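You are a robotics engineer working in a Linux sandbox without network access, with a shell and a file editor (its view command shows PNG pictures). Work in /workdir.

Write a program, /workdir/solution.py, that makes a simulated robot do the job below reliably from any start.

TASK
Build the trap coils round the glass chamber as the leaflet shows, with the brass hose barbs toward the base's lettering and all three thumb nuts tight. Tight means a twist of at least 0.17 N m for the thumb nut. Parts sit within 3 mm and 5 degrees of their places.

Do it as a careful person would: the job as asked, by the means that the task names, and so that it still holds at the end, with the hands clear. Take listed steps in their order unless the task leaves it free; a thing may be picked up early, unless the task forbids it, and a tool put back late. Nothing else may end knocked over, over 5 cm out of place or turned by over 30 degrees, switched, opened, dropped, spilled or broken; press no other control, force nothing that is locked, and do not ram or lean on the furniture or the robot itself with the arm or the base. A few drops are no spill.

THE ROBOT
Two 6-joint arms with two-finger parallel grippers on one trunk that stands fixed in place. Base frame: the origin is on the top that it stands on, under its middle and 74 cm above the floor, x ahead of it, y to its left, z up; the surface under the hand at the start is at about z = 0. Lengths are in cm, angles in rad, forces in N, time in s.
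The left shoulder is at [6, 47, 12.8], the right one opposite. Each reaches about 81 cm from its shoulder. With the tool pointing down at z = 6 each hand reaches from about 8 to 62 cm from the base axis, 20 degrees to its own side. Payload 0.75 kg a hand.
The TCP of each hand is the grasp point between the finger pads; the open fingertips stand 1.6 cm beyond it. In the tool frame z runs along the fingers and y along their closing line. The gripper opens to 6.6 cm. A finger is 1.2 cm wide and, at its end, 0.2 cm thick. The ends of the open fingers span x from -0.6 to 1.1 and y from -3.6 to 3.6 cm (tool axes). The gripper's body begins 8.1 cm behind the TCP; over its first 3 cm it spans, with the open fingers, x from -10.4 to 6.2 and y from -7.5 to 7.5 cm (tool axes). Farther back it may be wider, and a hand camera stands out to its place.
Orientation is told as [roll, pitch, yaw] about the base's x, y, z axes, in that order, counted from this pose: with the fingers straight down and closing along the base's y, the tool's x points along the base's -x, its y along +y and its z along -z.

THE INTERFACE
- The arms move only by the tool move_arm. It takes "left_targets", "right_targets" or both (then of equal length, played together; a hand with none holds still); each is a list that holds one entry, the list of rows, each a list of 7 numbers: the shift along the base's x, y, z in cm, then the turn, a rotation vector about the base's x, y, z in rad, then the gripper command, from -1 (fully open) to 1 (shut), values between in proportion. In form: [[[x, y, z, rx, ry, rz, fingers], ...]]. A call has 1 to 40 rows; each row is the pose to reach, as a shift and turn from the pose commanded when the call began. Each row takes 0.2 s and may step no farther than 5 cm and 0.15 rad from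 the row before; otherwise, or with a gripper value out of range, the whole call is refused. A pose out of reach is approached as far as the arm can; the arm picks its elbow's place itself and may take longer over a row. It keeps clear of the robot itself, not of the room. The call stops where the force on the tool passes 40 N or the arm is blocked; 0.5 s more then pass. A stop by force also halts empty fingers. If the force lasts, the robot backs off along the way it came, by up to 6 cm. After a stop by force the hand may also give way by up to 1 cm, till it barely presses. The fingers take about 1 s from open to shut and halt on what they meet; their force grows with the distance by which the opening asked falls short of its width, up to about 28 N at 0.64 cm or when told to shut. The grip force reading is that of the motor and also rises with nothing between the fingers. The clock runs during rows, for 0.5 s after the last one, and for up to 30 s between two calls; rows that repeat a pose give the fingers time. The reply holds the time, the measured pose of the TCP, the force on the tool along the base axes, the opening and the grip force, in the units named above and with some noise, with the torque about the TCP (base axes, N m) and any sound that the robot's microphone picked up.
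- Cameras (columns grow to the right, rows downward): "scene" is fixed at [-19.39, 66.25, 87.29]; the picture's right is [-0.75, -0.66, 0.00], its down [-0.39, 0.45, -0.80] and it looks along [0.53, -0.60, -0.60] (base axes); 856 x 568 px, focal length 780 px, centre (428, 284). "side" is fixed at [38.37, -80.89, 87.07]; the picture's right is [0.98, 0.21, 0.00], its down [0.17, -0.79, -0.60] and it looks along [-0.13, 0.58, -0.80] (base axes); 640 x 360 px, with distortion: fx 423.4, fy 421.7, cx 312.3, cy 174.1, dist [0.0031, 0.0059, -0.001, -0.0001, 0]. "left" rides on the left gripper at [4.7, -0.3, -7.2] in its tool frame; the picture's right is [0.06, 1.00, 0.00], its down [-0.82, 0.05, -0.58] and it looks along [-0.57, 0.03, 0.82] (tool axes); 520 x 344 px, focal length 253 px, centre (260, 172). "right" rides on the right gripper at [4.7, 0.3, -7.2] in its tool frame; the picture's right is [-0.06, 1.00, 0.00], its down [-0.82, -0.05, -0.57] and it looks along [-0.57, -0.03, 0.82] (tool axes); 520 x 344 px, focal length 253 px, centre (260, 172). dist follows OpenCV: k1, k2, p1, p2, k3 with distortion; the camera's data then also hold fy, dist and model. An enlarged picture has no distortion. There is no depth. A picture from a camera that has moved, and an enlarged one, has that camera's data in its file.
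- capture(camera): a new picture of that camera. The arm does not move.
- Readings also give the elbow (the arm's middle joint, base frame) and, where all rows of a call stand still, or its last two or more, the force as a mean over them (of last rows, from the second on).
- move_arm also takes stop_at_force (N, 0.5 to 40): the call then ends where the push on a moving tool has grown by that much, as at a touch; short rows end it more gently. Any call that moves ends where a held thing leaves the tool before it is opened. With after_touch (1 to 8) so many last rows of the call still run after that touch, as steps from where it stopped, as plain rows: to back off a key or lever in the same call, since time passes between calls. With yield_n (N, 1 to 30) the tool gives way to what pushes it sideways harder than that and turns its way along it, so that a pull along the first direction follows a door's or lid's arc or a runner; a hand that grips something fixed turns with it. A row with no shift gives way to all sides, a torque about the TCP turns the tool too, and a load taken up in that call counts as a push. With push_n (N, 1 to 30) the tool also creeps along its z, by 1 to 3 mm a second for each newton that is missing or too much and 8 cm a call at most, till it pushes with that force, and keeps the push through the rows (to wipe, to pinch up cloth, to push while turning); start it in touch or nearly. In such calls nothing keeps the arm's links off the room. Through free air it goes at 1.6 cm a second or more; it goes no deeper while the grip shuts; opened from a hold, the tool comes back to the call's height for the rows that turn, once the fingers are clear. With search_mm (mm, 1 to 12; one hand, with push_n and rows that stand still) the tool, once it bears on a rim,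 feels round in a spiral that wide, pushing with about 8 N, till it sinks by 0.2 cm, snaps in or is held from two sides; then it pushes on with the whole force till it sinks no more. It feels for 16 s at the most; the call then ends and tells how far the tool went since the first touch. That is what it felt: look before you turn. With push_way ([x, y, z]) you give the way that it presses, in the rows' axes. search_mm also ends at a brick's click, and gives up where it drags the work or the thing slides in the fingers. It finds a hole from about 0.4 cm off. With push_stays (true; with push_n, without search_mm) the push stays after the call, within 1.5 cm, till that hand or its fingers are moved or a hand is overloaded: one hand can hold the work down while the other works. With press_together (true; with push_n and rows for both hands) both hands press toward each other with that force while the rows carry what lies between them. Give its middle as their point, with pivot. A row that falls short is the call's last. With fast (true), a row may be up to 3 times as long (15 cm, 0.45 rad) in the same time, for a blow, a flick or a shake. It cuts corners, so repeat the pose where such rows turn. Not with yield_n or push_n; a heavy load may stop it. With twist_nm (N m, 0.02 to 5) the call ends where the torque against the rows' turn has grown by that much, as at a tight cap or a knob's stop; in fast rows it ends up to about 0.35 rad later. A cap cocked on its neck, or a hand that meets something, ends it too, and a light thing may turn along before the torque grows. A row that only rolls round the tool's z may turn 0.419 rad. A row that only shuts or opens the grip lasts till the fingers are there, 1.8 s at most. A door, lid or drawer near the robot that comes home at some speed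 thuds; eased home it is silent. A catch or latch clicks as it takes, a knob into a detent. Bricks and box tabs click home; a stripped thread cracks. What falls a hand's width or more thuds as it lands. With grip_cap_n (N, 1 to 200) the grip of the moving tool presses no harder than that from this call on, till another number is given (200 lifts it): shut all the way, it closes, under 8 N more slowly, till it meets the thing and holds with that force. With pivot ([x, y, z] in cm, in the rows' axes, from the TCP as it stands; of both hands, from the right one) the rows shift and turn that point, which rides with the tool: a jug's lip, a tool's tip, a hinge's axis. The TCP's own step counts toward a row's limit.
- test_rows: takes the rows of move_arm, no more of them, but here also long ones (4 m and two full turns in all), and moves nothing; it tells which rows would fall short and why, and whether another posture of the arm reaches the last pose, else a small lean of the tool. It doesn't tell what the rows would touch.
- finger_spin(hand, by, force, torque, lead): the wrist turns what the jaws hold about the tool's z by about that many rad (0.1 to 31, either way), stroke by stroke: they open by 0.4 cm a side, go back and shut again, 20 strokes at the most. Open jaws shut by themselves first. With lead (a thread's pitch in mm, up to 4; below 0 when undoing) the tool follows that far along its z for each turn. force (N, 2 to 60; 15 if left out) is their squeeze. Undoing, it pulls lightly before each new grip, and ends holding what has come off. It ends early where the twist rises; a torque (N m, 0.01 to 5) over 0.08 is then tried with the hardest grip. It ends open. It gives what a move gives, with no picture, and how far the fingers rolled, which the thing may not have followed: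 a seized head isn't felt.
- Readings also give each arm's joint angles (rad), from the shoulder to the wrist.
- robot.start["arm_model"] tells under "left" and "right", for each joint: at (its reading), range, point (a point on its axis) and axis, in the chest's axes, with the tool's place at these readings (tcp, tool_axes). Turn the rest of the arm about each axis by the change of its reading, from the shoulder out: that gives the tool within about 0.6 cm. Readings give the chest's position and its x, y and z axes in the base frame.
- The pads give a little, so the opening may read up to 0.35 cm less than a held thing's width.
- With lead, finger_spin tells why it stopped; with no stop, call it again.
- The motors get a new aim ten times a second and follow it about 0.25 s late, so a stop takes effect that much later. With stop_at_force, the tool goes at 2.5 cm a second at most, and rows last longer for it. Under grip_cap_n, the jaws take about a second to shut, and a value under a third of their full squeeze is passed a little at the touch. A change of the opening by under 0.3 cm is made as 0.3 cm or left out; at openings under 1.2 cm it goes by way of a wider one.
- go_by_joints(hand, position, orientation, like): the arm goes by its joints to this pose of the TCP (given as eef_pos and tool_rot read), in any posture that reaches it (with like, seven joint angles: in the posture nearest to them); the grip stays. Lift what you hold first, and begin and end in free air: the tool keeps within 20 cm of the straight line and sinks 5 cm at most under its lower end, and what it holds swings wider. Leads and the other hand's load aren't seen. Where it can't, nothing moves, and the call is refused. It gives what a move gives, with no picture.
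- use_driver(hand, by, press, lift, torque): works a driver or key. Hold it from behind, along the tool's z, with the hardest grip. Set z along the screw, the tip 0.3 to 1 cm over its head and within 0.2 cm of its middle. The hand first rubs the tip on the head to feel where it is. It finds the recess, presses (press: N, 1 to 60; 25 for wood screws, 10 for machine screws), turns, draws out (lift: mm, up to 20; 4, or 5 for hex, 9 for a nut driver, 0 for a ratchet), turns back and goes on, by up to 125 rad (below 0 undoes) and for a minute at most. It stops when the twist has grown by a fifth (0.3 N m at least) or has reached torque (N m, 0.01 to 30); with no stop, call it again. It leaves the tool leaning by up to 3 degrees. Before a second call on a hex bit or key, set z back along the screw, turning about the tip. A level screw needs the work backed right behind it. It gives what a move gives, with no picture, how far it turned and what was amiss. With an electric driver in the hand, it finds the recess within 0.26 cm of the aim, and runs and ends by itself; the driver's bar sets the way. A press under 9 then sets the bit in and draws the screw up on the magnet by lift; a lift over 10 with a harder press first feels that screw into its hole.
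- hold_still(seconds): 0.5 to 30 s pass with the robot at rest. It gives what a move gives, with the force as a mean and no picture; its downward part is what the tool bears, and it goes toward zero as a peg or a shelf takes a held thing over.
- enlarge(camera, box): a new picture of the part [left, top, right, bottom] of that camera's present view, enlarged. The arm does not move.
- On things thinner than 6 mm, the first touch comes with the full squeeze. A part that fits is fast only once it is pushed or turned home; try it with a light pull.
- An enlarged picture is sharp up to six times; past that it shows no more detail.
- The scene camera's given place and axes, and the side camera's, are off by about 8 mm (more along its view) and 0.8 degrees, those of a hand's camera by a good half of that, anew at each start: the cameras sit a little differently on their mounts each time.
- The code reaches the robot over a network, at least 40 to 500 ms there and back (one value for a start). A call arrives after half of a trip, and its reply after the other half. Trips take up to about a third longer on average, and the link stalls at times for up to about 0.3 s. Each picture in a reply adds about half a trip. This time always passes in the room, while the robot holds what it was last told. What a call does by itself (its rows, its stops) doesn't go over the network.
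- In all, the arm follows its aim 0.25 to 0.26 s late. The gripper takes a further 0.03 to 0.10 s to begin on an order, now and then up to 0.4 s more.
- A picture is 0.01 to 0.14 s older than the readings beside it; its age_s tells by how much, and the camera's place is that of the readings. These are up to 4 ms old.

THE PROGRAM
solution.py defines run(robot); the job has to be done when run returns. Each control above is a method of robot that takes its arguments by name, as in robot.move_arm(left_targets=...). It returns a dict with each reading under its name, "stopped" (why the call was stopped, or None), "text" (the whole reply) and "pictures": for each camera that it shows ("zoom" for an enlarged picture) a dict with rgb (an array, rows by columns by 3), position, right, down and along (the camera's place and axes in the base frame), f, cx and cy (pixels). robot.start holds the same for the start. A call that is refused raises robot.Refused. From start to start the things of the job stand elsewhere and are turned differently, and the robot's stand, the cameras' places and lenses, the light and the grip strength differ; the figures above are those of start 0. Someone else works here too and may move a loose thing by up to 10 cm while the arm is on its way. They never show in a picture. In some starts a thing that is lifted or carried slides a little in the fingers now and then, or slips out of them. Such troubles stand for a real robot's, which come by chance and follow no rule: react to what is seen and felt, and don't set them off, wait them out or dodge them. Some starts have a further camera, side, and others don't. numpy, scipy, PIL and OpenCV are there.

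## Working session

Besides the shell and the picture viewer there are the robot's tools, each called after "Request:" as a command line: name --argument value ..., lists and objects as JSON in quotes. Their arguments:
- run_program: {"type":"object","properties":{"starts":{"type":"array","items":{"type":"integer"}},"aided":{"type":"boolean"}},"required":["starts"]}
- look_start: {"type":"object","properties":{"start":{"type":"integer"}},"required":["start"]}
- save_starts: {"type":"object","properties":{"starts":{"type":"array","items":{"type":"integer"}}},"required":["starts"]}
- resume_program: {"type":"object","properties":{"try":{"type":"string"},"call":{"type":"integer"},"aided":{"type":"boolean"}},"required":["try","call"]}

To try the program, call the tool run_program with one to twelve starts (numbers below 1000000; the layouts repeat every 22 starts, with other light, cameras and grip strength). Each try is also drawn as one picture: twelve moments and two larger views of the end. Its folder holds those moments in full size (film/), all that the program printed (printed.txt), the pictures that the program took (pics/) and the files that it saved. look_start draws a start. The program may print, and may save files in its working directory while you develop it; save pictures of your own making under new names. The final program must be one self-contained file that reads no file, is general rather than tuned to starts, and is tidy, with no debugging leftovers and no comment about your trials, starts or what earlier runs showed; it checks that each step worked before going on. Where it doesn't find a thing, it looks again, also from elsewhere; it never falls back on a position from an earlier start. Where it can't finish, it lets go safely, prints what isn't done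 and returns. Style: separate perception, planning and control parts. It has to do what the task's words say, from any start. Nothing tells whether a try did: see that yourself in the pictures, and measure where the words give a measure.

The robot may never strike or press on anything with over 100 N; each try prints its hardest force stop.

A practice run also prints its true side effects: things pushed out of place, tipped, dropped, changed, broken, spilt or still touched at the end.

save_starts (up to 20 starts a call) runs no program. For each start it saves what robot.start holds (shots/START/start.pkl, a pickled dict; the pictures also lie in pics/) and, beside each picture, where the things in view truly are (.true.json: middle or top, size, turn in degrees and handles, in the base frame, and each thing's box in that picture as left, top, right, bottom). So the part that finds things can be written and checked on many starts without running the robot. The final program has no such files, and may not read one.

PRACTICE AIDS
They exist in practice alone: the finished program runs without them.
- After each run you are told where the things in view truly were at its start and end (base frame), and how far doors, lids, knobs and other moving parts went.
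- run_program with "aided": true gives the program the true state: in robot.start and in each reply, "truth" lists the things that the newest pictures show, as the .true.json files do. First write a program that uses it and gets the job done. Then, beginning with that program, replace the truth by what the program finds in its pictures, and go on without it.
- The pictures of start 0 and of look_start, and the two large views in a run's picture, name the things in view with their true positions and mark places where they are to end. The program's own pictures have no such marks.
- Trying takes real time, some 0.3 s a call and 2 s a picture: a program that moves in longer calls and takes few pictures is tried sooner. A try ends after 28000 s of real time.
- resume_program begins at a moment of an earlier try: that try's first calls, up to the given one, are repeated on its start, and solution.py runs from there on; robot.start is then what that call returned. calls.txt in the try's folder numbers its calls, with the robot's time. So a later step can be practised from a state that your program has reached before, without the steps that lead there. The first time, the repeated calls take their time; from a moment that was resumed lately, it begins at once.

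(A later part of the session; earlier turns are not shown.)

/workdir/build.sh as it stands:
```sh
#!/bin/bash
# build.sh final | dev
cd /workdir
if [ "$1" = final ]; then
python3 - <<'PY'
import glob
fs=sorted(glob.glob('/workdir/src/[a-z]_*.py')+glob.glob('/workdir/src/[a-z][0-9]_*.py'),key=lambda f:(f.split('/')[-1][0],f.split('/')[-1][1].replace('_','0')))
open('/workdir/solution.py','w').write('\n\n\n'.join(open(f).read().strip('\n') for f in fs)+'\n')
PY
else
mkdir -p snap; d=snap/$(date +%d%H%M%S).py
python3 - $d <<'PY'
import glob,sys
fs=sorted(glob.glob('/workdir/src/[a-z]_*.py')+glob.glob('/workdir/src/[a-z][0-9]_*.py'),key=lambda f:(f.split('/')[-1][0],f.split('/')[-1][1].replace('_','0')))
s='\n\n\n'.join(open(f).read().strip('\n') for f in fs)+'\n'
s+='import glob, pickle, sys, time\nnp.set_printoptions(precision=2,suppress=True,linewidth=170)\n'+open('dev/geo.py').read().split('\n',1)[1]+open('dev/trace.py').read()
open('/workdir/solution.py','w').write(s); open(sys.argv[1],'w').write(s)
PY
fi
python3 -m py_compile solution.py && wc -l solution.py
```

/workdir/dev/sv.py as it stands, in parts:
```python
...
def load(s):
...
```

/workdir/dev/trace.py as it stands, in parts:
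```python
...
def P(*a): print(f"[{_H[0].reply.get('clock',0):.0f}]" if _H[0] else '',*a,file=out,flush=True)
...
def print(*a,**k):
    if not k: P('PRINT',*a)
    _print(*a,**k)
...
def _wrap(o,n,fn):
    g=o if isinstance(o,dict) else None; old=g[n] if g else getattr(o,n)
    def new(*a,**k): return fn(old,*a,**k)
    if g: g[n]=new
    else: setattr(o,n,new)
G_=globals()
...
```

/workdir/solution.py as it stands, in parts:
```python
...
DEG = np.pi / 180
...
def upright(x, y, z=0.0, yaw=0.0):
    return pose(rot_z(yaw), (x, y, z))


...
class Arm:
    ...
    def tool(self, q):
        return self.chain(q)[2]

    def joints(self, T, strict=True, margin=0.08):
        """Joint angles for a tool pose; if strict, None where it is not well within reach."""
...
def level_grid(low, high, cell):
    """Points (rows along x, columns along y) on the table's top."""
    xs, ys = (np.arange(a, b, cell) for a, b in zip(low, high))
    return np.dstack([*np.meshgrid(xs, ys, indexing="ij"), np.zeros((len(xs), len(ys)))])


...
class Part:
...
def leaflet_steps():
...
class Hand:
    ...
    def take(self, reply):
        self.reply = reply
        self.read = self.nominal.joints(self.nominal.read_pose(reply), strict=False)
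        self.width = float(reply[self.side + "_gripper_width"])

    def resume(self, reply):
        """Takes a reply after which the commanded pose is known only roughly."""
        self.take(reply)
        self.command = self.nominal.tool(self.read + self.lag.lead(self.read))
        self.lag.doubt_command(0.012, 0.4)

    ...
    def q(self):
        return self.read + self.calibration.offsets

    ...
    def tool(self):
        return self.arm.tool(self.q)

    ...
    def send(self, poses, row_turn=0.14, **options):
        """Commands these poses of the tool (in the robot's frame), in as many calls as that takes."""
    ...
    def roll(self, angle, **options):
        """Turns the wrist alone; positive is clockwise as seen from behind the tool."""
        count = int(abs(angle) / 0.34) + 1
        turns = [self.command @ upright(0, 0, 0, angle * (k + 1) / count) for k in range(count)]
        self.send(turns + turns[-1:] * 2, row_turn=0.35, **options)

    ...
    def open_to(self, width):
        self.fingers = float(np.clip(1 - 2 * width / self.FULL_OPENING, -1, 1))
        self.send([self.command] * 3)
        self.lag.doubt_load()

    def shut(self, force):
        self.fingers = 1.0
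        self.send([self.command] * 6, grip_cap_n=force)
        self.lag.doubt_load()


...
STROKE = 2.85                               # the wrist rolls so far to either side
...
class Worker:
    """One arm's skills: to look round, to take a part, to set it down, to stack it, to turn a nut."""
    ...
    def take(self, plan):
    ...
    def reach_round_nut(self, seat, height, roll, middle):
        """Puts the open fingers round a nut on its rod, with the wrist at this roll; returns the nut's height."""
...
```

```bash
cd /workdir; grep -l finger_spin runs/*/calls.txt dev/*.py 2>/dev/null; grep -h finger_spin runs/*/calls.txt | head -20; grep -n "finger_spin" -B8 -A8 dev/x.py | head -80; ls runs; ls runs/019_start0 | grep -v '^d[0-9]'; sed -n 1,166p runs/019_start0/out.txt | grep -v "held\|sight\|locate\|miss" | cut -c1-200
```

```text
runs/012_start0/calls.txt
runs/014_start0/calls.txt
346 564.7 s finger_spin
348 567.0 s finger_spin
350 569.3 s finger_spin
352 571.7 s finger_spin
354 574.0 s finger_spin
356 576.3 s finger_spin
54 135.7 s finger_spin
57 199.6 s finger_spin
60 275.0 s finger_spin
63 349.9 s finger_spin
96 403.7 s finger_spin
99 406.3 s finger_spin
102 408.8 s finger_spin
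105 411.4 s finger_spin
002_start0
003_start0
004_start0
005_start0
005_start1
005_start2
006_start0
007_start0
008_start0
009_start0
010_start0
011_start0
012_start0
013_start0
014_start0
015_start0
016_start0
017_start16
017_start3
018_start0
018_start1
018_start10
018_start13
018_start14
018_start15
018_start19
018_start2
019_start0
019_start1
calls.txt
film
film.png
out.txt
pics
printed.txt
solution.py
state.pkl
[0] LOOK_ROUND right
[72] MAP coi0.85[ 4. 17.] coo0.80[-18.   8.] coo0.76[-18. -12.] spa0.75[15.  2.] thu0.72[  2. -19.] coi0.65[ 10. -16.] thu0.65[ 21. -28.] thu0.62[ 15. -30.] gla0.58[-4. -8.] spa0.53[ 7. 24.] spa0.51[ 
[121] MAP thu0.94[  2. -19.] spa0.93[15.  2.] coo0.90[-18.   8.] coo0.89[-18. -12.] coi0.87[ 4. 17.] thu0.86[ 15. -30.] thu0.85[ 21. -28.] spa0.84[15. 26.] coi0.83[  9. -16.] spa0.82[ 7. 24.] gla0.62[
[121] TAKE right cooling plate [-18.08   7.59] cost 1.64 lean -12 part in tool [0.35 3.15 2.05] q [ 72.  20. 112. -11.  38.  38.] end [0.   0.   1.75]
[149] ENTER right
[188]   stacked 0.86 274 [-0.09  0.02  0.01] z 1.01 tilt 0.2 d8
[188] TAKE right coil [ 3.74 16.84] cost 0.67 lean -12 part in tool [0.41 3.15 2.35] q [ 50.  54.  53.   5.  62. -25.] end [0.   0.   2.15]
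[210] ENTER right
[235]   stacked 0.80 269 [-0.04  0.01 -0.02] z 1.98 tilt 0.2 d14
[235] TAKE right glass chamber [-4.11 -8.24] cost 0.09 lean 0 part in tool [0.2 0.  6.9] q [ 39.  13. 108.  -1.  58.  -6.] end [0.   0.   1.05]
[254] ENTER right
[273]   stacked 0.83 197 [0.04 0.04 0.05] z 1.05 tilt 0.6 d20
[273] TAKE right spacer [ 6.67 24.43] cost 0.96 lean -24 part in tool [1.23 0.   3.31] q [56. 60. 42.  2. 54. -6.] end [5.2  0.   3.85]
[279]   travel short [ 0.09 -0.92 -0.04] [-0.4   0.05 -0.81] clock: 278.7 left_eef_pos: [29.99, 46.97, 32.41] left_tool_rot: [0.002, 0.019, 0.002] left_contact_force: [0.1, 0.4, -0.7] left_moment: [0.
[294]   settle True 7 [-0.37  0.15  0.31] [-0.04 -0.01 -0.03]
[299] ENTER right
[327]   stacked 0.89 164 [0.03 0.01 0.07] z 3.87 tilt 0.4 d26
[327] TAKE right spacer [14.8   2.03] cost 2.08 lean 24 part in tool [-0.83  0.    3.31] q [  43.   45.   70.  -26.   54. -109.] end [-2.6   4.5   3.85]
[353] ENTER right
[385]   stacked 0.88 154 [-0.   -0.    0.14] z 3.94 tilt 0.1 d32
[390] LOOK_ROUND left
[471] MAP thu0.94[  2. -19.] coo0.89[-18. -12.] thu0.86[ 15. -30.] thu0.85[ 21. -28.] spa0.84[15. 26.] coi0.83[  9. -16.]
[528] PRINT spacer 3: the left hand's camera does not make out the base
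[528] BACK_OFF left
[535] BACK_OFF right
[541]   stacked 0.27 130 [ 0.06 -0.08 -0.22] z 3.58 tilt 0.6 d33
[541] LOOK_ROUND right
[601] MAP coo0.90[-18. -12.] thu0.88[  2. -19.] thu0.84[ 15. -30.] thu0.83[ 21. -28.] coi0.82[  9. -16.] spa0.79[15. 26.]
[613] TAKE left spacer [14.71 25.68] cost 0.46 lean 12 part in tool [-0.31  0.    3.41] q [-45.  60.  40.   8.  72. 133.] end [-20.  18.   0.]
[639] SET_DOWN left
[662] TAKE right spacer [-20.08  17.96] cost 0.12 lean 0 part in tool [0.2 0.  3.4] q [79. 42. 73. -1. 66.  4.] end [-2.6  -4.5   3.85]
[682] ENTER right
[706]   stacked 0.90 164 [-0.06  0.02  0.18] z 3.98 tilt 0.3 d44
[706] TAKE right coil [  9.35 -15.98] cost 0.08 lean 0 part in tool [ 0.25 -3.15  2.3 ] q [ 20.  27.  99.  -1.  54. -70.] end [0.   0.   7.55]
[727] ENTER right
[730] BACK_OFF left
[730] BACK_OFF right
[738]   travel short [ 0.73 -0.79 -0.19] [ 0.13  0.28 -0.74] clock: 737.8 left_eef_pos: [29.27, 46.52, 33.36] left_tool_rot: [-0.026, 0.026, 0.047] left_contact_force: [0.4, -0.1, 0.9] left_moment: [0
[744]   stacked 0.13 318 [0.04 0.01 1.09] z 8.49 tilt 0.1 d48
[744] LOOK_ROUND right
[804] MAP thu0.91[  1. -21.] coo0.90[-18. -12.] thu0.83[ 15. -30.] thu0.82[ 21. -28.] coi0.82[ -0. -16.]
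[804] TAKE right coil [ -0.45 -15.73] cost 0.02 lean 0 part in tool [0.25 3.15 2.3 ] q [ 19.  20. 110.  -1.  50. -26.] end [0.   0.   7.55]
[833] ENTER right
[854]   stacked 0.78 311 [-0.02 -0.03  0.  ] z 7.40 tilt 0.3 d54
[854] TAKE right cooling plate [-18.47 -12.13] cost 0.07 lean 0 part in tool [0.25 3.15 2.  ] q [ 47.  -3. 139.  -1.  44.   8.] end [0.   0.   9.25]
[872] ENTER right
[895]   stacked 0.86 327 [0.03 0.   0.  ] z 9.20 tilt 0.0 d60
```

```bash
cd /workdir; ls runs/014_start0 | head -20; cat runs/014_start0/out.txt 2>/dev/null | cut -c1-260 | tail -50; cat runs/014_start0/printed.txt | cut -c1-300 | tail -30
```

```text
calls.txt
d001.png
d002.png
d003.png
d004.png
d005.png
d006.png
d007.png
d008.png
d009.png
d010.png
d011.png
d012.png
d013.png
d014.png
d015.png
d016.png
d017.png
d018.png
film
cal 0.88 572 pred err [ 0.01  0.01 -0.01] [ 0.01 -0.01 -0.03] off [ 0.   -0.36 -0.29  2.03 -2.07 -1.2 ] [ 0.45 -0.49 -0.22] [ 0.28  0.57 -0.53] [-0.52  0.27 -0.02] 2.2
 locate nut 0.75 [  1.85 -19.41   0.01] moved [0.05 0.09] -0.0
 at grasp [0.15 0.14 0.03] [0.02 0.02 0.1 ] F[0.3, 0.4, -1.3] -> [0.14 0.03 0.02] [-0.04  0.01  0.01] F[-0.8, -0.9, -0.8] [0, 1]
 shut 2.33 28.0 [0. 0. 0.] [0.01 0.   0.02] F[-2.7, -0.4, 0.3]
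 inhand nut 0.63 126 d [-0.28 -0.52  0.  ] [ 0.08 -0.   -0.03] sd [0.95 0.71 0.06] [0.04 0.02 0.04] inTool [-0.11 -0.01  1.94] w 2.33
 inhand nut 0.7 126 d [ 0.72 -0.28  0.  ] [ 0.04  0.01 -0.05] sd [0.91 0.6  0.06] [0.03 0.02 0.04] inTool [-0.14 -0.02  1.99] w 2.33
 sight 0.94 197 [ 0.14 -0.04  0.  ] [ 0.02 -0.    0.01] tip [ 0.01 -0.03  0.01]
 hover True [3] [ 0.12 -0.08  0.14] [ 0.    0.   -0.06] F[-1.3, -1.1, -1.7]
 entered [-0.73  0.75 -0.12] [ 0.04  0.01 -0.01] F[0.9, 0.8, -1.3]
 inhand nut 0.66 126 d [1.17 0.05 0.  ] [ 0.02  0.02 -0.03] sd [0.9  0.63 0.06] [0.03 0.02 0.04] inTool [-0.13 -0.    1.98] w 2.33
nut [ 0.02  0.03 11.37] q [ 0.74  0.27  1.61 -0.01  1.3   0.73]
s rolled: 6.301 | strokes: 4 63.099999999999994 6.54 [1.8, 2.8, 1.9]
  tool [ 0.12 -0.12 12.74] 1.6 nut [ 0.03 -0.02 10.69] 0.71 1.1 q [0.73 0.27 1.63 0.01 1.27 1.21]
s rolled: 6.44 | strokes: 3 63.900000000000006 6.57 [3.3, 3.1, 0.7]
  tool [ 0.04 -0.26 12.15] 3.0 nut [-0.03 -0.08 10.57] 0.7 1.2 q [0.71 0.28 1.64 0.04 1.25 2.58]
s rolled: 3.176 | strokes: 4 75.4 6.6 [0.5, 0.8, 1.7]
  tool [ 0.2  -0.21 10.71] 3.5 nut [-0.59 -0.14  9.16] 0.26 5.2 q [0.7  0.3  1.66 0.05 1.21 3.04]
s rolled: 2.827 | strokes: 4 74.89999999999998 6.6 [-1.4, 0.0, 1.3]
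  tool [ 0.1  -0.19  9.26] 5.1 nut [ 0.43 -0.87  8.42] 0.27 7.7 q [0.7  0.33 1.67 0.06 1.19 3.04]
[-0.    0.01  0.    0.   -0.   -0.01]
 locate nut 0.7 [ 14.94 -29.97  -0.01] moved [0.04 0.03] 0.0
 at grasp [ 0.13  0.42 -0.27] [-0.17  0.04  0.09] F[-2.8, -0.8, 0.4] -> [ 0.12  0.24 -0.16] [-0.05  0.01 -0.01] F[-2.7, 0.3, -0.8] [0, 1]
 shut 0.0 22.2 [ 0.05 -0.23  0.05] [ 0.07  0.05 -0.01] F[0.4, 0.9, 0.1]
 inhand nut 0.08 18 d [-0.05  0.19  0.  ] [0.09 0.02 0.04] sd [3.39 3.39 0.06] [0.14 0.18 0.27] inTool [-0.14  0.01  1.85] w 0.0
 inhand nut 0.12 11 d [0.02 0.08 0.  ] [ 0.04 -0.01  0.02] sd [3.44 3.39 0.06] [0.15 0.3  0.27] inTool [-0.18  0.    1.83] w 0.0
 sight 0.88 113 [0.15 0.17 0.07] [ 0. -0.  0.] tip [ 0.04 -0.03  0.  ]
 hover True [7] [ 0.03 -0.08 -0.06] [-0.04 -0.04  0.05] F[-0.8, -1.0, -0.3]
 entered [-0.36  0.32 -0.05] [-0.02 -0.02  0.34] F[-4.7, -4.4, -1.6]
 inhand nut 0.08 16 d [-0.07 -0.01 -0.  ] [-0.01  0.04 -0.  ] sd [3.41 3.38 0.06] [0.15 0.13 0.27] inTool [-0.14  0.05  1.85] w 0.0
nut [-0.1   0.02 11.71] q [ 0.7   0.53  1.23 -0.01  1.39  0.71]
s rolled: 0.0 | strokes: 0 | stopped: the jaws are shut, and hold nothing 2.5 0.0 [-4.6, -3.1, -1.2]
  tool [-0.2   0.01 13.57] 0.5 nut [ 0.19 -0.05 11.91] 0.0 0.6 q [ 0.7   0.53  1.23 -0.01  1.39  0.71]
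s rolled: 0.0 | strokes: 0 | stopped: the jaws are shut, and hold nothing 2.6000000000000227 0.0 [-3.9, -3.2, -0.7]
  tool [-0.19  0.02 13.57] 0.5 nut [ 0.2  -0.07 11.91] 0.0 0.6 q [ 0.7   0.53  1.23 -0.01  1.39  0.71]
s rolled: 0.0 | strokes: 0 | stopped: the jaws are shut, and hold nothing 2.5 0.0 [-3.7, -2.8, -0.1]
  tool [-0.18  0.03 13.58] 0.4 nut [ 0.22 -0.02 11.92] 0.0 0.6 q [ 0.7   0.53  1.22 -0.01  1.39  0.71]
s rolled: 0.0 | strokes: 0 | stopped: the jaws are shut, and hold nothing 2.599999999999966 0.0 [-3.1, -2.9, -0.9]
  tool [-0.13  0.02 13.59] 0.4 nut [ 0.26 -0.07 11.93] 0.0 0.6 q [ 0.7   0.53  1.22 -0.01  1.39  0.71]
[ 0.  0.  0. -0. -0.  0.]
[  0.     0.     0.     0.     0.     0.     5.3    9.91   7.88   2.78   3.54   4.82 -14.97 -11.02 -10.69  -2.8    0.13  -0.26  -0.87  -1.61   1.13  -0.71]
```

```bash
cd /workdir; for r in 015 016; do echo == $r; cat runs/${r}_start0/out.txt 2>/dev/null | cut -c1-200 | tail -60; done
```

```text
== 015
plate -60 1 0
 locate plate 0.93 [-18.45 -12.09   0.05] moved [-0.    0.12] 9.7
 at grasp [-0.19  0.28  0.36] [-0.19 -0.05  0.07] F[-2.0, -1.5, -2.8] -> [-0.1  -0.11 -0.  ] [ 0.04  0.01 -0.02] F[0.6, 1.6, -1.3] [1, 1]
 shut 1.92 28.0 [0.28 0.14 0.1 ] [0.   0.01 0.03] F[-0.1, 1.6, -0.1]
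 inhand plate 0.91 288 d [ 0.04 -0.23  1.08] [-0.05 -0.1   0.01] sd [0.15 0.11 0.05] [0.   0.   0.01] inTool [0.26 3.1  1.77] w 1.92
 inhand plate 0.88 288 d [-0.09  0.19 -0.01] [-0.02 -0.01 -0.  ] sd [0.15 0.12 0.05] [0.   0.   0.01] inTool [0.26 3.1  1.77] w 1.92
 sight 0.96 35 [-0.03 -0.05  0.02] [-0.01  0.01 -0.02] tip [-0.02  0.02 -0.02]
 hover True [1] [ 0.09 -0.15  0.04] [ 0.02 -0.04 -0.01] F[-0.3, -0.9, -1.9]
 entered [ 0.77 -0.64  0.04] [0.04 0.06 0.08] F[0.3, 1.3, -1.1]
 down [-0.01 -0.08 -0.02] [ 0.04 -0.02  0.01] F[-0.9, -1.4, -2.7]
 inhand plate 0.75 289 d [ 0.16  0.11 -0.01] [-0.01 -0.    0.01] sd [0.15 0.14 0.05] [0.   0.01 0.01] inTool [0.27 3.1  1.76] w 1.92
 locate nut 0.76 [  1.8  -19.44   0.01] moved [-0.    0.06] -0.0
 at grasp [ 0.02  0.04 -0.3 ] [ 0.02 -0.    0.09] F[-0.8, -0.6, -1.5] -> [-0.07  0.31 -0.19] [-0.04 -0.03 -0.05] F[-1.7, -0.1, -1.6] [3, 2]
 shut 2.39 28.0 [ 0.05 -0.02  0.  ] [0.03 0.04 0.02] F[1.2, 0.4, -0.8]
 inhand nut 0.77 131 d [-1.11  0.34 -0.  ] [-0.05 -0.06 -0.02] sd [0.68 0.84 0.06] [0.02 0.03 0.04] inTool [-0.03 -0.    1.92] w 2.39
 inhand nut 0.69 131 d [-0.19  1.57 -0.  ] [-0.04 -0.04 -0.06] sd [0.72 0.88 0.06] [0.02 0.03 0.04] inTool [-0.09 -0.03  1.98] w 2.39
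 sight 0.9 46 [ 0.05 -0.03  0.05] [-0.03 -0.03 -0.01] tip [-0.03 -0.04 -0.01]
 hover True [4] [-0.05  0.17  0.12] [-0.02  0.05 -0.14] F[1.2, 1.3, -0.1]
 entered [ 0.56 -0.49  0.05] [-0.01  0.05  0.43] F[-0.7, 1.1, 8.1]
CALL 478.5
nut [ 0.03  0.1  11.65] q [ 0.74  0.22  1.66 -0.01  1.21  2.64]
pressed [-0.03  0.   10.77] [-1.5, -0.3, -0.5]
stroke 0.24 None tz -0.096 lag 11.7 [-0.03 -0.   12.7 ] [-0.8, -0.1, 0.7] 2.42 1.6
   nut [ 0.01 -0.01 10.8 ] 0.63
   settle [2]
stroke 5.78 None tz -0.113 lag 0.4 [-0.03  0.01 12.7 ] [-2.2, -2.2, -0.1] 2.45 7.2
   nut [ 0.01  0.   10.71] 0.69
   settle [3]
stroke 5.79 None tz -0.049 lag 3.6 [-0.02 -0.01 12.65] [-2.1, -2.6, 0.1] 2.39 7.2
   nut [-0.   -0.01 10.61] 0.71
   settle [1]
stroke 5.79 None tz -0.09 lag 9.0 [-0.03  0.05 12.53] [-1.2, -0.5, 0.3] 2.39 6.4
   nut [-0.01 -0.01 10.52] 0.69
   settle [4]
stroke 5.77 None tz -0.08 lag 11.2 [ 0.    0.06 12.4 ] [2.2, 2.0, 0.5] 2.39 6.5
   nut [-0.01 -0.   10.43] 0.67
   settle [2]
stroke 5.78 None tz -0.096 lag 8.5 [-0.02  0.02 12.29] [0.9, -0.1, 0.4] 2.39 6.0
   nut [-0.   -0.02 10.35] 0.66
   settle [3]
stroke 5.78 None tz -0.146 lag 8.5 [-0.03  0.01 12.19] [0.4, 0.6, 0.4] 2.39 6.8
   nut [ 0.02 -0.02 10.28] 0.64
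   settle [1]
stroke 3.7 stopped in row 12 (right hand): the torque grew by the amount asked; the commanded pose is now the measured one tz 0.179 lag 0.0 [-0.4   0.03 12.17] [-3.1, -2.1, 0.8] 2.39 3.8
   nut [ 0.    0.01 10.22] 0.63
   settle [5]
tight 29.7 tz -0.221 lag 12.1 
tight 35.7 tz -0.273 lag 16.4 
tight 43.2 tz -0.242 lag 13.1 
tight 37.2 tz -0.254 lag 16.0 
tight 44.8 tz -0.238 lag 11.2 
tight 41.2 tz -0.16 lag 9.9 
tight 41.8 tz -0.134 lag 8.2 
tight 34.4 tz -0.145 lag 13.8 
tight 44.6 tz -0.14 lag 9.2 
tight 41.6 tz -0.083 lag 7.6 
tight 34.9 tz -0.092 lag 12.8 
tight 34.8 tz -0.198 lag 17.9 
tight 43.6 tz -0.279 lag 14.3 
tight 39.1 tz -0.267 lag 15.1 
== 016
2.33 27.8 [ 0.74  0.27  1.66 -0.04  1.26 -2.89]
start -39 157.0 -0.081
-34 152.0 -0.099 2.33 [0.1, 0.8, 0.1] 
-28 146.0 -0.129 2.33 [0.4, 1.7, 1.4] 
-23 140.0 -0.074 2.33 [0.2, 1.4, 1.0] 
-17 135.0 -0.124 2.33 [0.3, 0.0, -0.2] 
-11 129.0 -0.108 2.33 [1.4, 1.0, -0.2] 
-6 124.0 -0.163 2.33 [1.5, 1.1, 0.6] 
0 118.0 -0.194 2.33 [1.0, 1.1, 0.3] 
5 113.0 -0.209 2.33 [-0.2, 0.1, 0.9] 
11 109.0 -0.234 2.33 [0.4, 1.0, 0.2] 
17 105.0 -0.331 2.33 [0.4, 0.4, 0.2] 
23 103.0 -0.317 2.36 [-1.6, -1.1, -0.6] 
28 102.0 -0.306 2.36 [-0.5, -0.6, 3.6] 
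34 102.0 -0.189 2.33 [-2.4, -0.2, 3.2] 
40 102.0 -0.207 2.29 [-5.7, -3.4, 1.9] 
46 102.0 -0.264 2.29 [-4.7, -1.3, 4.5] 
52 102.0 -0.23 2.26 [-3.6, -0.7, 3.5] 
58 102.0 -0.024 2.14 [-6.6, -1.7, 3.0] 
63 101.0 -0.123 2.08 [-5.6, -1.3, 2.7] 
69 101.0 -0.12 2.01 [-6.7, -0.6, 2.5] 
75 101.0 0.019 0.0 [-1.3, -1.4, -0.5] d in row 3 (right hand): the held thing left the tool; the commanded pose is now
80 101.0 -0.087 0.0 [-1.2, -0.6, -0.4] 
86 101.0 -0.041 0.0 [-1.0, 0.3, 0.4] 
92 101.0 -0.072 0.0 [-2.5, -1.3, -0.7] 
98 101.0 -0.042 0.0 [-1.6, -0.8, -2.5] 
103 101.0 -0.072 0.0 [-2.6, -0.8, 0.1] 
109 101.0 -0.049 0.0 [-1.3, -1.9, -0.4] 
115 101.0 -0.081 0.0 [-1.3, -1.0, -0.1] 
121 101.0 -0.042 0.0 [-2.6, -1.0, -0.8] 
127 101.0 -0.023 0.0 [-1.1, -1.7, 0.8] 
132 101.0 -0.051 0.0 [-1.6, -1.3, 0.5] 
138 101.0 -0.058 0.0 [-2.9, -3.2, -0.7] 
144 101.0 -0.088 0.0 [-1.9, -2.3, -0.7] 
150 101.0 -0.076 0.0 [-3.1, -2.9, -0.3] 
156 101.0 -0.068 0.0 [-1.9, -1.9, -0.4] 
161 101.0 -0.067 0.0 [-4.4, -3.2, -0.7] 
167 101.0 -0.078 0.0 [-2.3, -2.4, -0.9] 
101.0
```

```bash
cd /workdir; cat runs/016_start0/solution.py | tail -50 | cut -c1-220; sed -n 1,40p dev/x.py | cut -c1-220; awk '$2>1045 && $2<1068' runs/019_start0/calls.txt
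```

```text
exec(open('/workdir/dev/x.py').read())
def run(robot):
    h=restore(robot,'015_start0'); X=(32.2,-23.2); h.shut(200); P(h.width,h.reply['right_finger_force'],h.read)
    roll(h,2.2); P('start',round(h.read[5]/DEG),truenut(h,X),tz(h))
    for i in range(46):
        roll(h,.1); t=h.reply['text'].split('chest axes')[1][60:].replace('\n',' | '); P(round(h.read[5]/DEG),truenut(h,X),tz(h),h.width,h.reply['right_contact_force'],t[:80])
        if h.read[5]>2.9: break
    h.open_to(4); P(truenut(h,X))
exec(open('/workdir/dev/geo.py').read())
out=open('out.txt','w'); P=lambda *a:print(*a,file=out,flush=True)
def tp(p,yaw,pitch=0,roll=0): return pose(rot_z(yaw)@rot_y(pitch)@rot_x(roll)@DOWNWARD,p)
B=base_shape()
def go(h,T,speed=14):
    q=h.arm.joints(T); assert q is not None,T
    h.follow([h.q+(q-h.q)*s for s in np.linspace(0,1,12)[1:]],speed)
def linepath(h,T):
    A=h.tool; arm=h.arm; w=log_rot(T[:3,:3]@A[:3,:3].T)
    return [arm.joints(pose(exp_rot(w*s)@A[:3,:3],A[:3,3]+s*(T[:3,3]-A[:3,3])),strict=False) for s in np.linspace(0,1,12)[1:]]
def line(h,T,speed=8,free=True): h.straight(T,speed,free)
def aim_at(h,X,yaw,pitch,dist,roll=0,off=(-.36,0,.93)):
    T=tp((0,0,0),yaw,pitch,roll); return shifted(T,np.array(X)-apply(T,h.calibration.mount[:3,3]+unit(off)*dist))
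def fingers(h,grow=.12): return (finger_shape(h.width),h.tool,grow)
def grip(h,w,n=6):
    h.open_to(w)
def calibrate(h):
    cal=h.calibration
    for yaw,pitch,dist,roll in ((0,0,33,0),(0.7,0,27,0),(1.5,-.2,30,0),(2.4,.1,27,0),(1.5,.25,26,0),(.3,0.1,26,.25),(-.7,0,27,0),(-1.5,0,28,0),(-.4,-.3,28,0),(0,.2,24,0)):
        go(h,aim_at(h,(0,0,3),yaw,pitch,dist,roll))
        w=h.look(); z=h.look_closer(w,B.points); D=cal.doubt(h.read); sd=np.sqrt(np.diag(D))
        reach=min(4.5,3*sd[3:].max()+.2); I=np.eye(4); bl=[fingers(h)]
        f=max([fit_shape(B,[w,z],T,D*4,min(1,reach),bl,mean=I) for _,T in slide_shape(B,w,I,reach,bl)],key=lambda f:f.support)
        d=difference(I,f.T); cal.add(h.read,inverse(z.camera)@f.T,f.covariance*4)
    P('cal',round(f.support,2),int(f.count),'pred err',d[:3]/DEG,d[3:],'off',cal.offsets/DEG,cal.values[9:12],cal.values[12:15]/DEG,cal.values[15:],round(time.process_time(),1))
SH=dict(plate=ring_shape(1.0,True),coil=ring_shape(1.8,False),spacer=spacer_shape(),nut=nut_shape(),glass=glass_shape())
HT=dict(plate=1,coil=1.8,spacer=3.6,nut=1.3,glass=7)
N=[0]
def save(v,items,bl=()):
    N[0]+=1; cv2.imwrite(f'd{N[0]:03d}.png',draw(v,items,bl))
def corners(kind,T):
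    p=SH[kind].edges(np.array([0,0,50.]))[0]; c=p.mean(0); return apply(T,c+(p-c)*1.25)
def locate(h,kind,T,reach):
    w=h.look(); bl=[fingers(h)]; S=SH[kind]; ring=kind in('plate','coil')
    pr=spread([.004,.004,.08 if ring else .001],[1,1,.04])
    c=slide_shape(S,w,T,reach,bl); c=[upright(*t[:2,3]+(w.camera[:2,3]-t[:2,3])*(0-t[2,3])/(w.camera[2,3]-t[2,3]),0,yaw_of(t)) for _,t in c]
    f=max([fit_shape(S,[w],t,pr,.5,bl) for t in c],key=lambda f:f.support)
    z=h.look_closer(w,corners(kind,f.T),2.5 if kind=='nut' else 4)
    f=fit_shape(S,[w,z],f.T,pr,.25,bl,mean=upright(*f.T[:2,3],0,yaw_of(f.T))); save(z,[(S,f.T)],bl)
    P(' locate',kind,round(f.support,2),f.T[:3,3],'moved',f.T[:2,3]-T[:2,3],round(yaw_of(f.T)/DEG,1))
579 1046.0 s move_arm
580 1050.5 s move_arm
581 1050.6 s capture
582 1050.8 s enlarge
583 1052.4 s move_arm
584 1053.6 s move_arm
585 1054.8 s move_arm
586 1057.5 s move_arm
587 1063.6 s move_arm
588 1065.0 s move_arm
589 1066.2 s move_arm
```

```bash
cd /workdir; grep -n "def restore" -A12 dev/x.py | cut -c1-260; grep -n "def truenut" -A6 dev/x.py | cut -c1-260; python3 -c "
import json;d=json.load(open([f for f in __import__('glob').glob('shots/0/**/*.true.json',recursive=True)][0]));print([t for t in (d if isinstance(d,list) else d.get('things',d)) if 'nut' in str(t)][:1])" | cut -c1-600
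```

```text
116:def restore(robot,run,start=0):
117-    S=pickle.load(open(f'/workdir/runs/{run}/state.pkl','rb')); h=Hand(Fake(robot,pickle.load(open(f'/workdir/shots/{start}/start.pkl','rb'))),'right',upright(-35,18))
118-    h.calibration.values=S['values']; h.lag.state=S['state']; h.lag.covariance=S['cov']; h.resume(robot.start); return h
119-def truenut(h,X):
120-    r=h.robot.capture(camera='right'); t=[t for t in r['truth'] if t['name']=='thumb nut' and np.hypot(t['centre'][0]-X[0],t['centre'][1]-X[1])<1.5] if isinstance(r['truth'],list) else r['truth']
121-    return t[0]['yaw'] if t else None
119:def truenut(h,X):
120-    r=h.robot.capture(camera='right'); t=[t for t in r['truth'] if t['name']=='thumb nut' and np.hypot(t['centre'][0]-X[0],t['centre'][1]-X[1])<1.5] if isinstance(r['truth'],list) else r['truth']
121-    return t[0]['yaw'] if t else None
[{'name': 'thumb nut', 'centre': [49.7, -48.7, 0.7], 'size': [2.5, 2.5, 1.3], 'yaw': 9.0, 'tilt': 0, 'foot_top_z': [0.0, 1.3], 'box': [392, 298, 405, 311]}]
```

```bash
cd /workdir; cat >> dev/trace.py <<'EOF'
# ---- checkpoints
class Counted:
    def __init__(s,robot,n=0,start=None): s._r=robot; s.n=n; s.start=start or robot.start; s.Refused=robot.Refused
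    def __getattr__(s,k):
        f=getattr(s._r,k)
        def g(*a,**kw):
            s.n+=1; return f(*a,**kw)
        return g
_ROB=[None]
class _Pk(pickle.Pickler):
    def persistent_id(s,o):
        if o is _ROB[0]: return 'robot'
        if isinstance(o,View): return 'view'
        if isinstance(o,(Kind,type,Shape)):
            for k,v in G_.items():
                if v is o: return 'g:'+k
        if isinstance(o,dict) and 'text' in o and 'clock' in o: return 'reply'
        if isinstance(o,np.ndarray) and o.size>90000 and o.dtype==float: return ('h',o.astype(np.float16))
class _Un(pickle.Unpickler):
    def persistent_load(s,p):
        if isinstance(p,tuple): return p[1].astype(float)
        return _ROB[0] if p=='robot' else None if p=='view' else _ROB[0]._r.start if p=='reply' else G_[p[2:]]
import gzip
_B=[None]
def checkpoint(label):
    with gzip.open(f'ck_{_ROB[0].n}.pkl','wb',1) as f: _Pk(f).dump((_B[0],{k:v for k,v in _ROB[0].start.items() if k!='pictures'}))
    P('CK',_ROB[0].n,label)
def restore(robot,run,n):
    _ROB[0]=Counted(robot,n)
    b,st=_Un(gzip.open(f'/workdir/runs/{run}/ck_{n}.pkl')).load(); _ROB[0].start=st; _B[0]=b; _H[0]=b.main.hand
    for w in (b.main,b.helper): w.views=[]
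    return b
_wrap(Build,'do_step',lambda old,self,seat:(_B.__setitem__(0,self),checkpoint(seat.name),old(self,seat))[2])
_wrap(Worker,'tighten',lambda old,self,*a:(checkpoint('tighten') if _B[0] else 0,old(self,*a))[1])
_run=run
def run(robot):
    _ROB[0]=Counted(robot)
    try: _run(_ROB[0])
    finally: P('END calls',_ROB[0].n,'cpu',round(time.process_time()))
EOF
sed -i "s|open('/workdir/solution.py','w').write(s); open(sys.argv\[1\],'w').write(s)|s+=open(sys.argv[2]).read() if len(sys.argv)>2 else ''\nopen('/workdir/solution.py','w').write(s); open(sys.argv[1],'w').write(s)|; s|python3 - \$d <<|python3 - \$d \$2 <<|" build.sh
cat > dev/e1.py <<'EOF'
def tn(h,X):
    r=h.robot.capture(camera='right'); t=[t for t in r['truth'] if t['name']=='thumb nut' and np.hypot(t['centre'][0]-X[0],t['centre'][1]-X[1])<1.5]
    return t[0]['yaw'] if t else None
def run(robot):
    S=pickle.load(open('/workdir/runs/019_start0/state.pkl','rb')); st=pickle.load(open('/workdir/shots/0/start.pkl','rb'))
    R=Counted(robot,0,st); w=Worker(R,'right',S['stand']); h=w.hand; h.calibration.values=S['values'][0]; h.lag.state,h.lag.covariance=S['lag']; h.resume(robot.start); h.fingers=0.
    steps=leaflet_steps(); seat=steps[8]; X=(40,-18.7)
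    class RR(Room):
        def __init__(s): s.loose=[]; s.placed=[Part(k.kind,k.T) for k in steps[:8]]; s.grid=level_grid((-90,-90),(90,90),1.); s.field=S['field'].astype(float)
    w.room=RR()
    P('start',h.tool[:3,3],h.q/DEG,tn(h,X))
    w.reach_round_nut(seat,10.27,-STROKE,0.); h.shut(10); P('w',h.width,tn(h,X))
    # slow run down
    for k in range(3):
        try:
            h.send([h.command@upright(0,0,0,.1*(i+1)) for i in range(19)],twist_nm=.08); P('free',h.q[5]/DEG,tn(h,X),h.twist,h.tool[:3,3])
        except Stopped: P('stopped',h.q[5]/DEG,tn(h,X),h.twist,h.tool[:3,3],h.width); break
    h.open_to(3.3); P('open',tn(h,X),h.tool[:3,3])
    for rep,mid in enumerate((.2,.2,.3,0.1)):
        w.reach_round_nut(seat,10.2,-.9+rep*.07,mid); h.shut(200); p0=h.tool[:3,3]; P('GRIP',mid,h.width,tn(h,X),h.twist)
        for i in range(16):
            h.roll(.05); t=[h.twist]; y=tn(h,X)
            for j in range(2): h.take(R.hold_still(seconds=.5)); t.append(h.twist)
            P(f'{h.q[5]/DEG:.1f} lag {(h.nominal.joints(h.command,strict=False)[5]-h.read[5])/DEG:.1f}',y,np.array(t),h.width,(h.tool[:3,3]-p0)@h.tool[:3,:3])
            if h.width<2.27: break
        h.open_to(3.3); P('open',tn(h,X))
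EOF
./build.sh dev dev/e1.py
```

```text
2026 solution.py
```

Request:
resume_program --try "019_start0" --call 580 --aided true

```text
start 0: the program ran to its end; ended at 1371 s after 319 calls; force stops 0; side effects: none; picture: runs/020_start0/film.png
truly, at the start (base frame, cm): cooling plate middle [16.7, -11.2, 0.5], turned 150.0 degrees; magnet coil middle [38.4, -2.9, 0.9], turned 172.0 degrees; cooling plate middle [16.4, -30.9, 0.5], turned -80.0 degrees; magnet coil middle [45.2, -34.7, 0.9], turned -90.0 degrees; glass trap chamber middle [30.7, -27.0, 3.5], turned -97.0 degrees; spacer middle [41.4, 5.7, 1.8], turned 166.0 degrees; spacer middle [49.5, 6.9, 1.8], turned -164.0 degrees; spacer middle [49.6, -16.7, 1.8], turned 144.0 degrees; thumb nut middle [49.7, -48.7, 0.7], turned 9.0 degrees; thumb nut middle [36.6, -38.2, 0.7], turned 102.0 degrees; thumb nut middle [55.6, -47.1, 0.7], turned 87.0 degrees; heater sleeve middle [35.8, 47.8, 2.9], turned -90.0 degrees; narrow shield tube middle [45.8, 50.3, 4.5], turned -90.0 degrees; wide shield lid middle [28.8, 57.3, 0.8], turned -90.0 degrees; vapour cell middle [27.3, 22.8, 2.5], turned -90.0 degrees; copper solenoid middle [36.8, 21.8, 3.8], turned -90.0 degrees
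truly, at the end (base frame, cm): cooling plate middle [34.8, -18.7, 1.5], turned -90.0 degrees; magnet coil middle [34.3, -19.6, 2.9], turned 150.0 degrees; cooling plate middle [34.9, -18.7, 9.7], turned -90.0 degrees; magnet coil middle [35.8, -18.7, 8.3], turned -90.0 degrees; glass trap chamber middle [34.8, -18.8, 4.5], turned -83.0 degrees; spacer middle [40.1, -18.7, 5.6], turned 172.0 degrees; spacer middle [32.2, -23.2, 5.6], turned -97.0 degrees; spacer middle [32.2, -14.2, 5.6], turned 23.0 degrees; thumb nut middle [49.7, -48.7, 0.7], turned 9.0 degrees; thumb nut middle [40.0, -18.7, 10.8], turned -66.0 degrees; thumb nut middle [55.6, -47.1, 0.7], turned 87.0 degrees; leaflet middle [62.5, -18.0, 13.3], turned -90.0 degrees; heater sleeve middle [35.8, 47.8, 2.9], turned -90.0 degrees; narrow shield tube middle [45.8, 50.3, 4.5], turned -90.0 degrees; wide shield lid middle [28.8, 57.3, 0.8], turned -90.0 degrees; wide shield tube middle [46.3, 18.8, 5.9], turned -90.0 degrees
```

```bash
cd /workdir; cut -c1-140 runs/020_start0/out.txt
```

```text
[1050] start [ 5.18  0.03 12.23] [  40.1    30.91   71.95   -0.5    76.85 -162.7 ] 161.0
[1052]   stacked 0.62 183 [-0.04  0.01  0.01] z 10.28 tilt 1.9 d1
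[1060]   settle True 6 [-0.14 -0.3  -0.08] [ 0.02 -0.02 -0.05]
[1063] w 2.39 161.0
[1069] free -55.43479568751302 53.0 0.12352372826266772 [ 5.15  0.02 12.22]
[1074] free 53.76825400525345 -42.0 0.11702540619148138 [ 4.89  0.11 12.19]
[1082] free 162.4859285574564 -42.0 0.08864592356881196 [ 5.9   1.24 12.9 ]
[1084] open -42.0 [ 4.52  2.09 12.95]
[1098]   stacked 0.62 183 [-0.02  0.06 -0.02] z 10.18 tilt 0.1 d2
[1107] GRIP 0.2 2.33 -42.0 -0.012897958825909576
[1111] -49.1 lag 0.6 -44.0 [0.2  0.14 0.1 ] 2.33 [-0.   -0.01  0.  ]
[1115] -46.4 lag 0.8 -47.0 [0.21 0.14 0.13] 2.33 [-0.   -0.03 -0.  ]
[1118] -43.5 lag 0.8 -50.0 [0.21 0.18 0.14] 2.33 [-0.   -0.04  0.  ]
[1122] -40.6 lag 0.7 -52.0 [0.21 0.14 0.16] 2.33 [ 0.   -0.05  0.  ]
[1126] -37.7 lag 0.7 -54.0 [0.31 0.14 0.11] 2.33 [-0.   -0.06  0.  ]
[1130] -34.9 lag 0.7 -56.0 [0.27 0.17 0.15] 2.36 [-0.02 -0.08  0.  ]
[1133] -32.1 lag 0.8 -58.0 [0.34 0.21 0.22] 2.36 [-0.02 -0.09  0.  ]
[1137] -29.0 lag 0.6 -59.0 [0.3  0.21 0.19] 2.36 [-0.04 -0.07 -0.02]
[1140] -26.2 lag 0.6 -59.0 [0.28 0.19 0.2 ] 2.39 [-0.03 -0.09 -0.02]
[1144] -23.2 lag 0.5 -59.0 [0.26 0.2  0.16] 2.39 [-0.03 -0.1  -0.02]
[1148] -20.4 lag 0.6 -60.0 [0.2  0.12 0.14] 2.39 [-0.03 -0.11 -0.02]
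[1152] -17.5 lag 0.6 -60.0 [0.2  0.12 0.08] 2.39 [-0.03 -0.12 -0.03]
[1155] -14.7 lag 0.6 -60.0 [0.11 0.09 0.11] 2.39 [-0.04 -0.14 -0.02]
[1159] -11.7 lag 0.5 -60.0 [0.11 0.1  0.01] 2.36 [-0.05 -0.15 -0.02]
[1163] -8.7 lag 0.3 -60.0 [0.08 0.03 0.02] 2.33 [-0.06 -0.16 -0.02]
[1166] -5.9 lag 0.4 -60.0 [0.2  0.16 0.15] 2.33 [-0.07 -0.17 -0.01]
[1168] open -60.0
[1170]   stacked 0.58 177 [-0.01  0.04 -0.03] z 10.17 tilt 0.2 d3
[1172] GRIP 0.2 2.39 -60.0 -0.022965728637508367
[1176] -45.1 lag 0.7 -60.0 [0.12 0.14 0.1 ] 2.39 [-0.01 -0.01 -0.01]
[1180] -42.0 lag 0.5 -60.0 [0.1  0.01 0.01] 2.36 [-0.03 -0.03 -0.02]
[1184] -39.1 lag 0.4 -60.0 [0.13 0.01 0.04] 2.36 [-0.06 -0.03 -0.01]
[1187] -36.5 lag 0.7 -60.0 [0.16 0.12 0.12] 2.33 [-0.06 -0.05 -0.03]
[1191] -33.8 lag 0.9 -60.0 [0.28 0.18 0.17] 2.33 [-0.06 -0.06 -0.03]
[1195] -30.7 lag 0.7 -60.0 [0.3  0.24 0.2 ] 2.36 [-0.06 -0.06 -0.04]
[1198] -28.0 lag 0.9 -61.0 [0.29 0.23 0.16] 2.36 [-0.07 -0.08 -0.04]
[1202] -25.0 lag 0.6 -61.0 [0.27 0.23 0.14] 2.39 [-0.07 -0.09 -0.04]
[1206] -22.0 lag 0.6 -61.0 [0.25 0.19 0.18] 2.39 [-0.08 -0.09 -0.03]
[1209] -19.2 lag 0.6 -61.0 [0.23 0.15 0.17] 2.39 [-0.09 -0.1  -0.04]
[1213] -16.2 lag 0.5 -61.0 [0.2  0.13 0.11] 2.39 [-0.09 -0.11 -0.04]
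[1217] -13.3 lag 0.4 -61.0 [0.13 0.08 0.06] 2.39 [-0.09 -0.12 -0.04]
[1220] -10.1 lag 0.1 -61.0 [0.09 0.03 0.07] 2.36 [-0.09 -0.13 -0.05]
[1224] -7.6 lag 0.4 -61.0 [0.09 0.07 0.04] 2.36 [-0.08 -0.15 -0.05]
[1228] -4.6 lag 0.4 -61.0 [0.18 0.15 0.09] 2.33 [-0.08 -0.15 -0.05]
[1232] -1.9 lag 0.5 -62.0 [0.23 0.18 0.16] 2.33 [-0.1  -0.16 -0.05]
[1233] open -62.0
[1235]   stacked 0.64 179 [-0.    0.02 -0.  ] z 10.20 tilt 0.9 d4
[1242] GRIP 0.3 2.39 -62.0 0.03600612548370665
[1245] -40.9 lag 0.4 -62.0 [0.16 0.09 0.09] 2.36 [-0.   -0.01 -0.01]
[1249] -38.1 lag 0.5 -62.0 [0.06 0.   0.03] 2.36 [-0.   -0.02 -0.01]
[1253] -35.2 lag 0.5 -62.0 [0.15 0.1  0.07] 2.33 [-0.01 -0.03 -0.01]
[1256] -32.7 lag 0.8 -62.0 [0.25 0.19 0.15] 2.33 [-0.01 -0.05 -0.01]
[1260] -29.8 lag 0.7 -62.0 [0.29 0.19 0.17] 2.36 [-0.01 -0.06 -0.01]
[1264] -26.9 lag 0.7 -62.0 [0.31 0.23 0.17] 2.36 [-0.   -0.05  0.  ]
[1267] -24.2 lag 0.9 -63.0 [0.29 0.21 0.19] 2.36 [ 0.   -0.07  0.  ]
[1271] -21.1 lag 0.7 -63.0 [0.28 0.2  0.19] 2.39 [-0.01 -0.07 -0.01]
[1275] -18.2 lag 0.6 -63.0 [0.18 0.21 0.19] 2.39 [-0.01 -0.09 -0.01]
[1278] -15.2 lag 0.5 -63.0 [0.19 0.11 0.16] 2.39 [-0.01 -0.1  -0.01]
[1282] -12.4 lag 0.6 -63.0 [0.16 0.12 0.07] 2.39 [-0.01 -0.12 -0.01]
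[1286] -9.5 lag 0.5 -63.0 [0.1  0.09 0.07] 2.36 [-0.05 -0.13  0.  ]
[1289] -6.5 lag 0.4 -63.0 [0.06 0.04 0.03] 2.36 [-0.05 -0.14  0.  ]
[1293] -3.6 lag 0.4 -63.0 [0.15 0.07 0.06] 2.33 [-0.06 -0.16  0.  ]
[1297] -0.8 lag 0.4 -63.0 [0.22 0.21 0.19] 2.33 [-0.07 -0.17  0.01]
[1300] 2.0 lag 0.4 -63.0 [0.32 0.22 0.22] 2.36 [-0.08 -0.18  0.  ]
[1302] open -64.0
[1304]   stacked 0.65 178 [-0.03  0.    0.05] z 10.25 tilt 0.8 d5
[1310] GRIP 0.1 2.36 -64.0 -0.01264685774474426
[1314] -36.6 lag 0.3 -64.0 [0.05 0.02 0.03] 2.36 [ 0.01 -0.   -0.  ]
[1318] -34.2 lag 0.8 -63.0 [0.1  0.1  0.06] 2.33 [ 0.02 -0.01 -0.01]
[1321] -31.4 lag 0.9 -63.0 [0.17 0.15 0.17] 2.33 [ 0.06 -0.01  0.02]
[1325] -28.4 lag 0.7 -64.0 [0.31 0.22 0.21] 2.33 [ 0.11 -0.02  0.01]
[1329] -25.5 lag 0.7 -64.0 [0.31 0.26 0.22] 2.33 [ 0.16 -0.03  0.01]
[1332] -22.6 lag 0.7 -64.0 [0.32 0.23 0.18] 2.36 [ 0.21 -0.04  0.  ]
[1336] -20.0 lag 1.0 -65.0 [0.29 0.25 0.23] 2.36 [ 0.26 -0.05 -0.03]
[1340] -16.9 lag 0.7 -65.0 [0.31 0.26 0.24] 2.36 [ 0.31 -0.06 -0.02]
[1344] -14.1 lag 0.8 -65.0 [0.2  0.19 0.18] 2.36 [ 0.34 -0.06  0.01]
[1347] -11.0 lag 0.6 -65.0 [0.2  0.17 0.12] 2.33 [ 0.39 -0.05  0.  ]
[1351] -8.2 lag 0.6 -66.0 [0.19 0.21 0.16] 2.33 [ 0.47 -0.04  0.02]
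[1355] -5.3 lag 0.6 -66.0 [0.27 0.18 0.19] 2.29 [ 0.52 -0.05  0.02]
[1358] -2.8 lag 0.9 -66.0 [0.28 0.26 0.23] 2.29 [ 0.56 -0.07  0.01]
[1362] 0.5 lag 0.5 -66.0 [0.32 0.25 0.19] 2.29 [ 0.58 -0.07  0.01]
[1366] 3.2 lag 0.6 -66.0 [0.12 0.1  0.05] 2.33 [ 0.57 -0.08  0.01]
[1369] 6.1 lag 0.6 -66.0 [0.16 0.17 0.1 ] 2.29 [ 0.53 -0.08  0.01]
[1371] open -66.0
```

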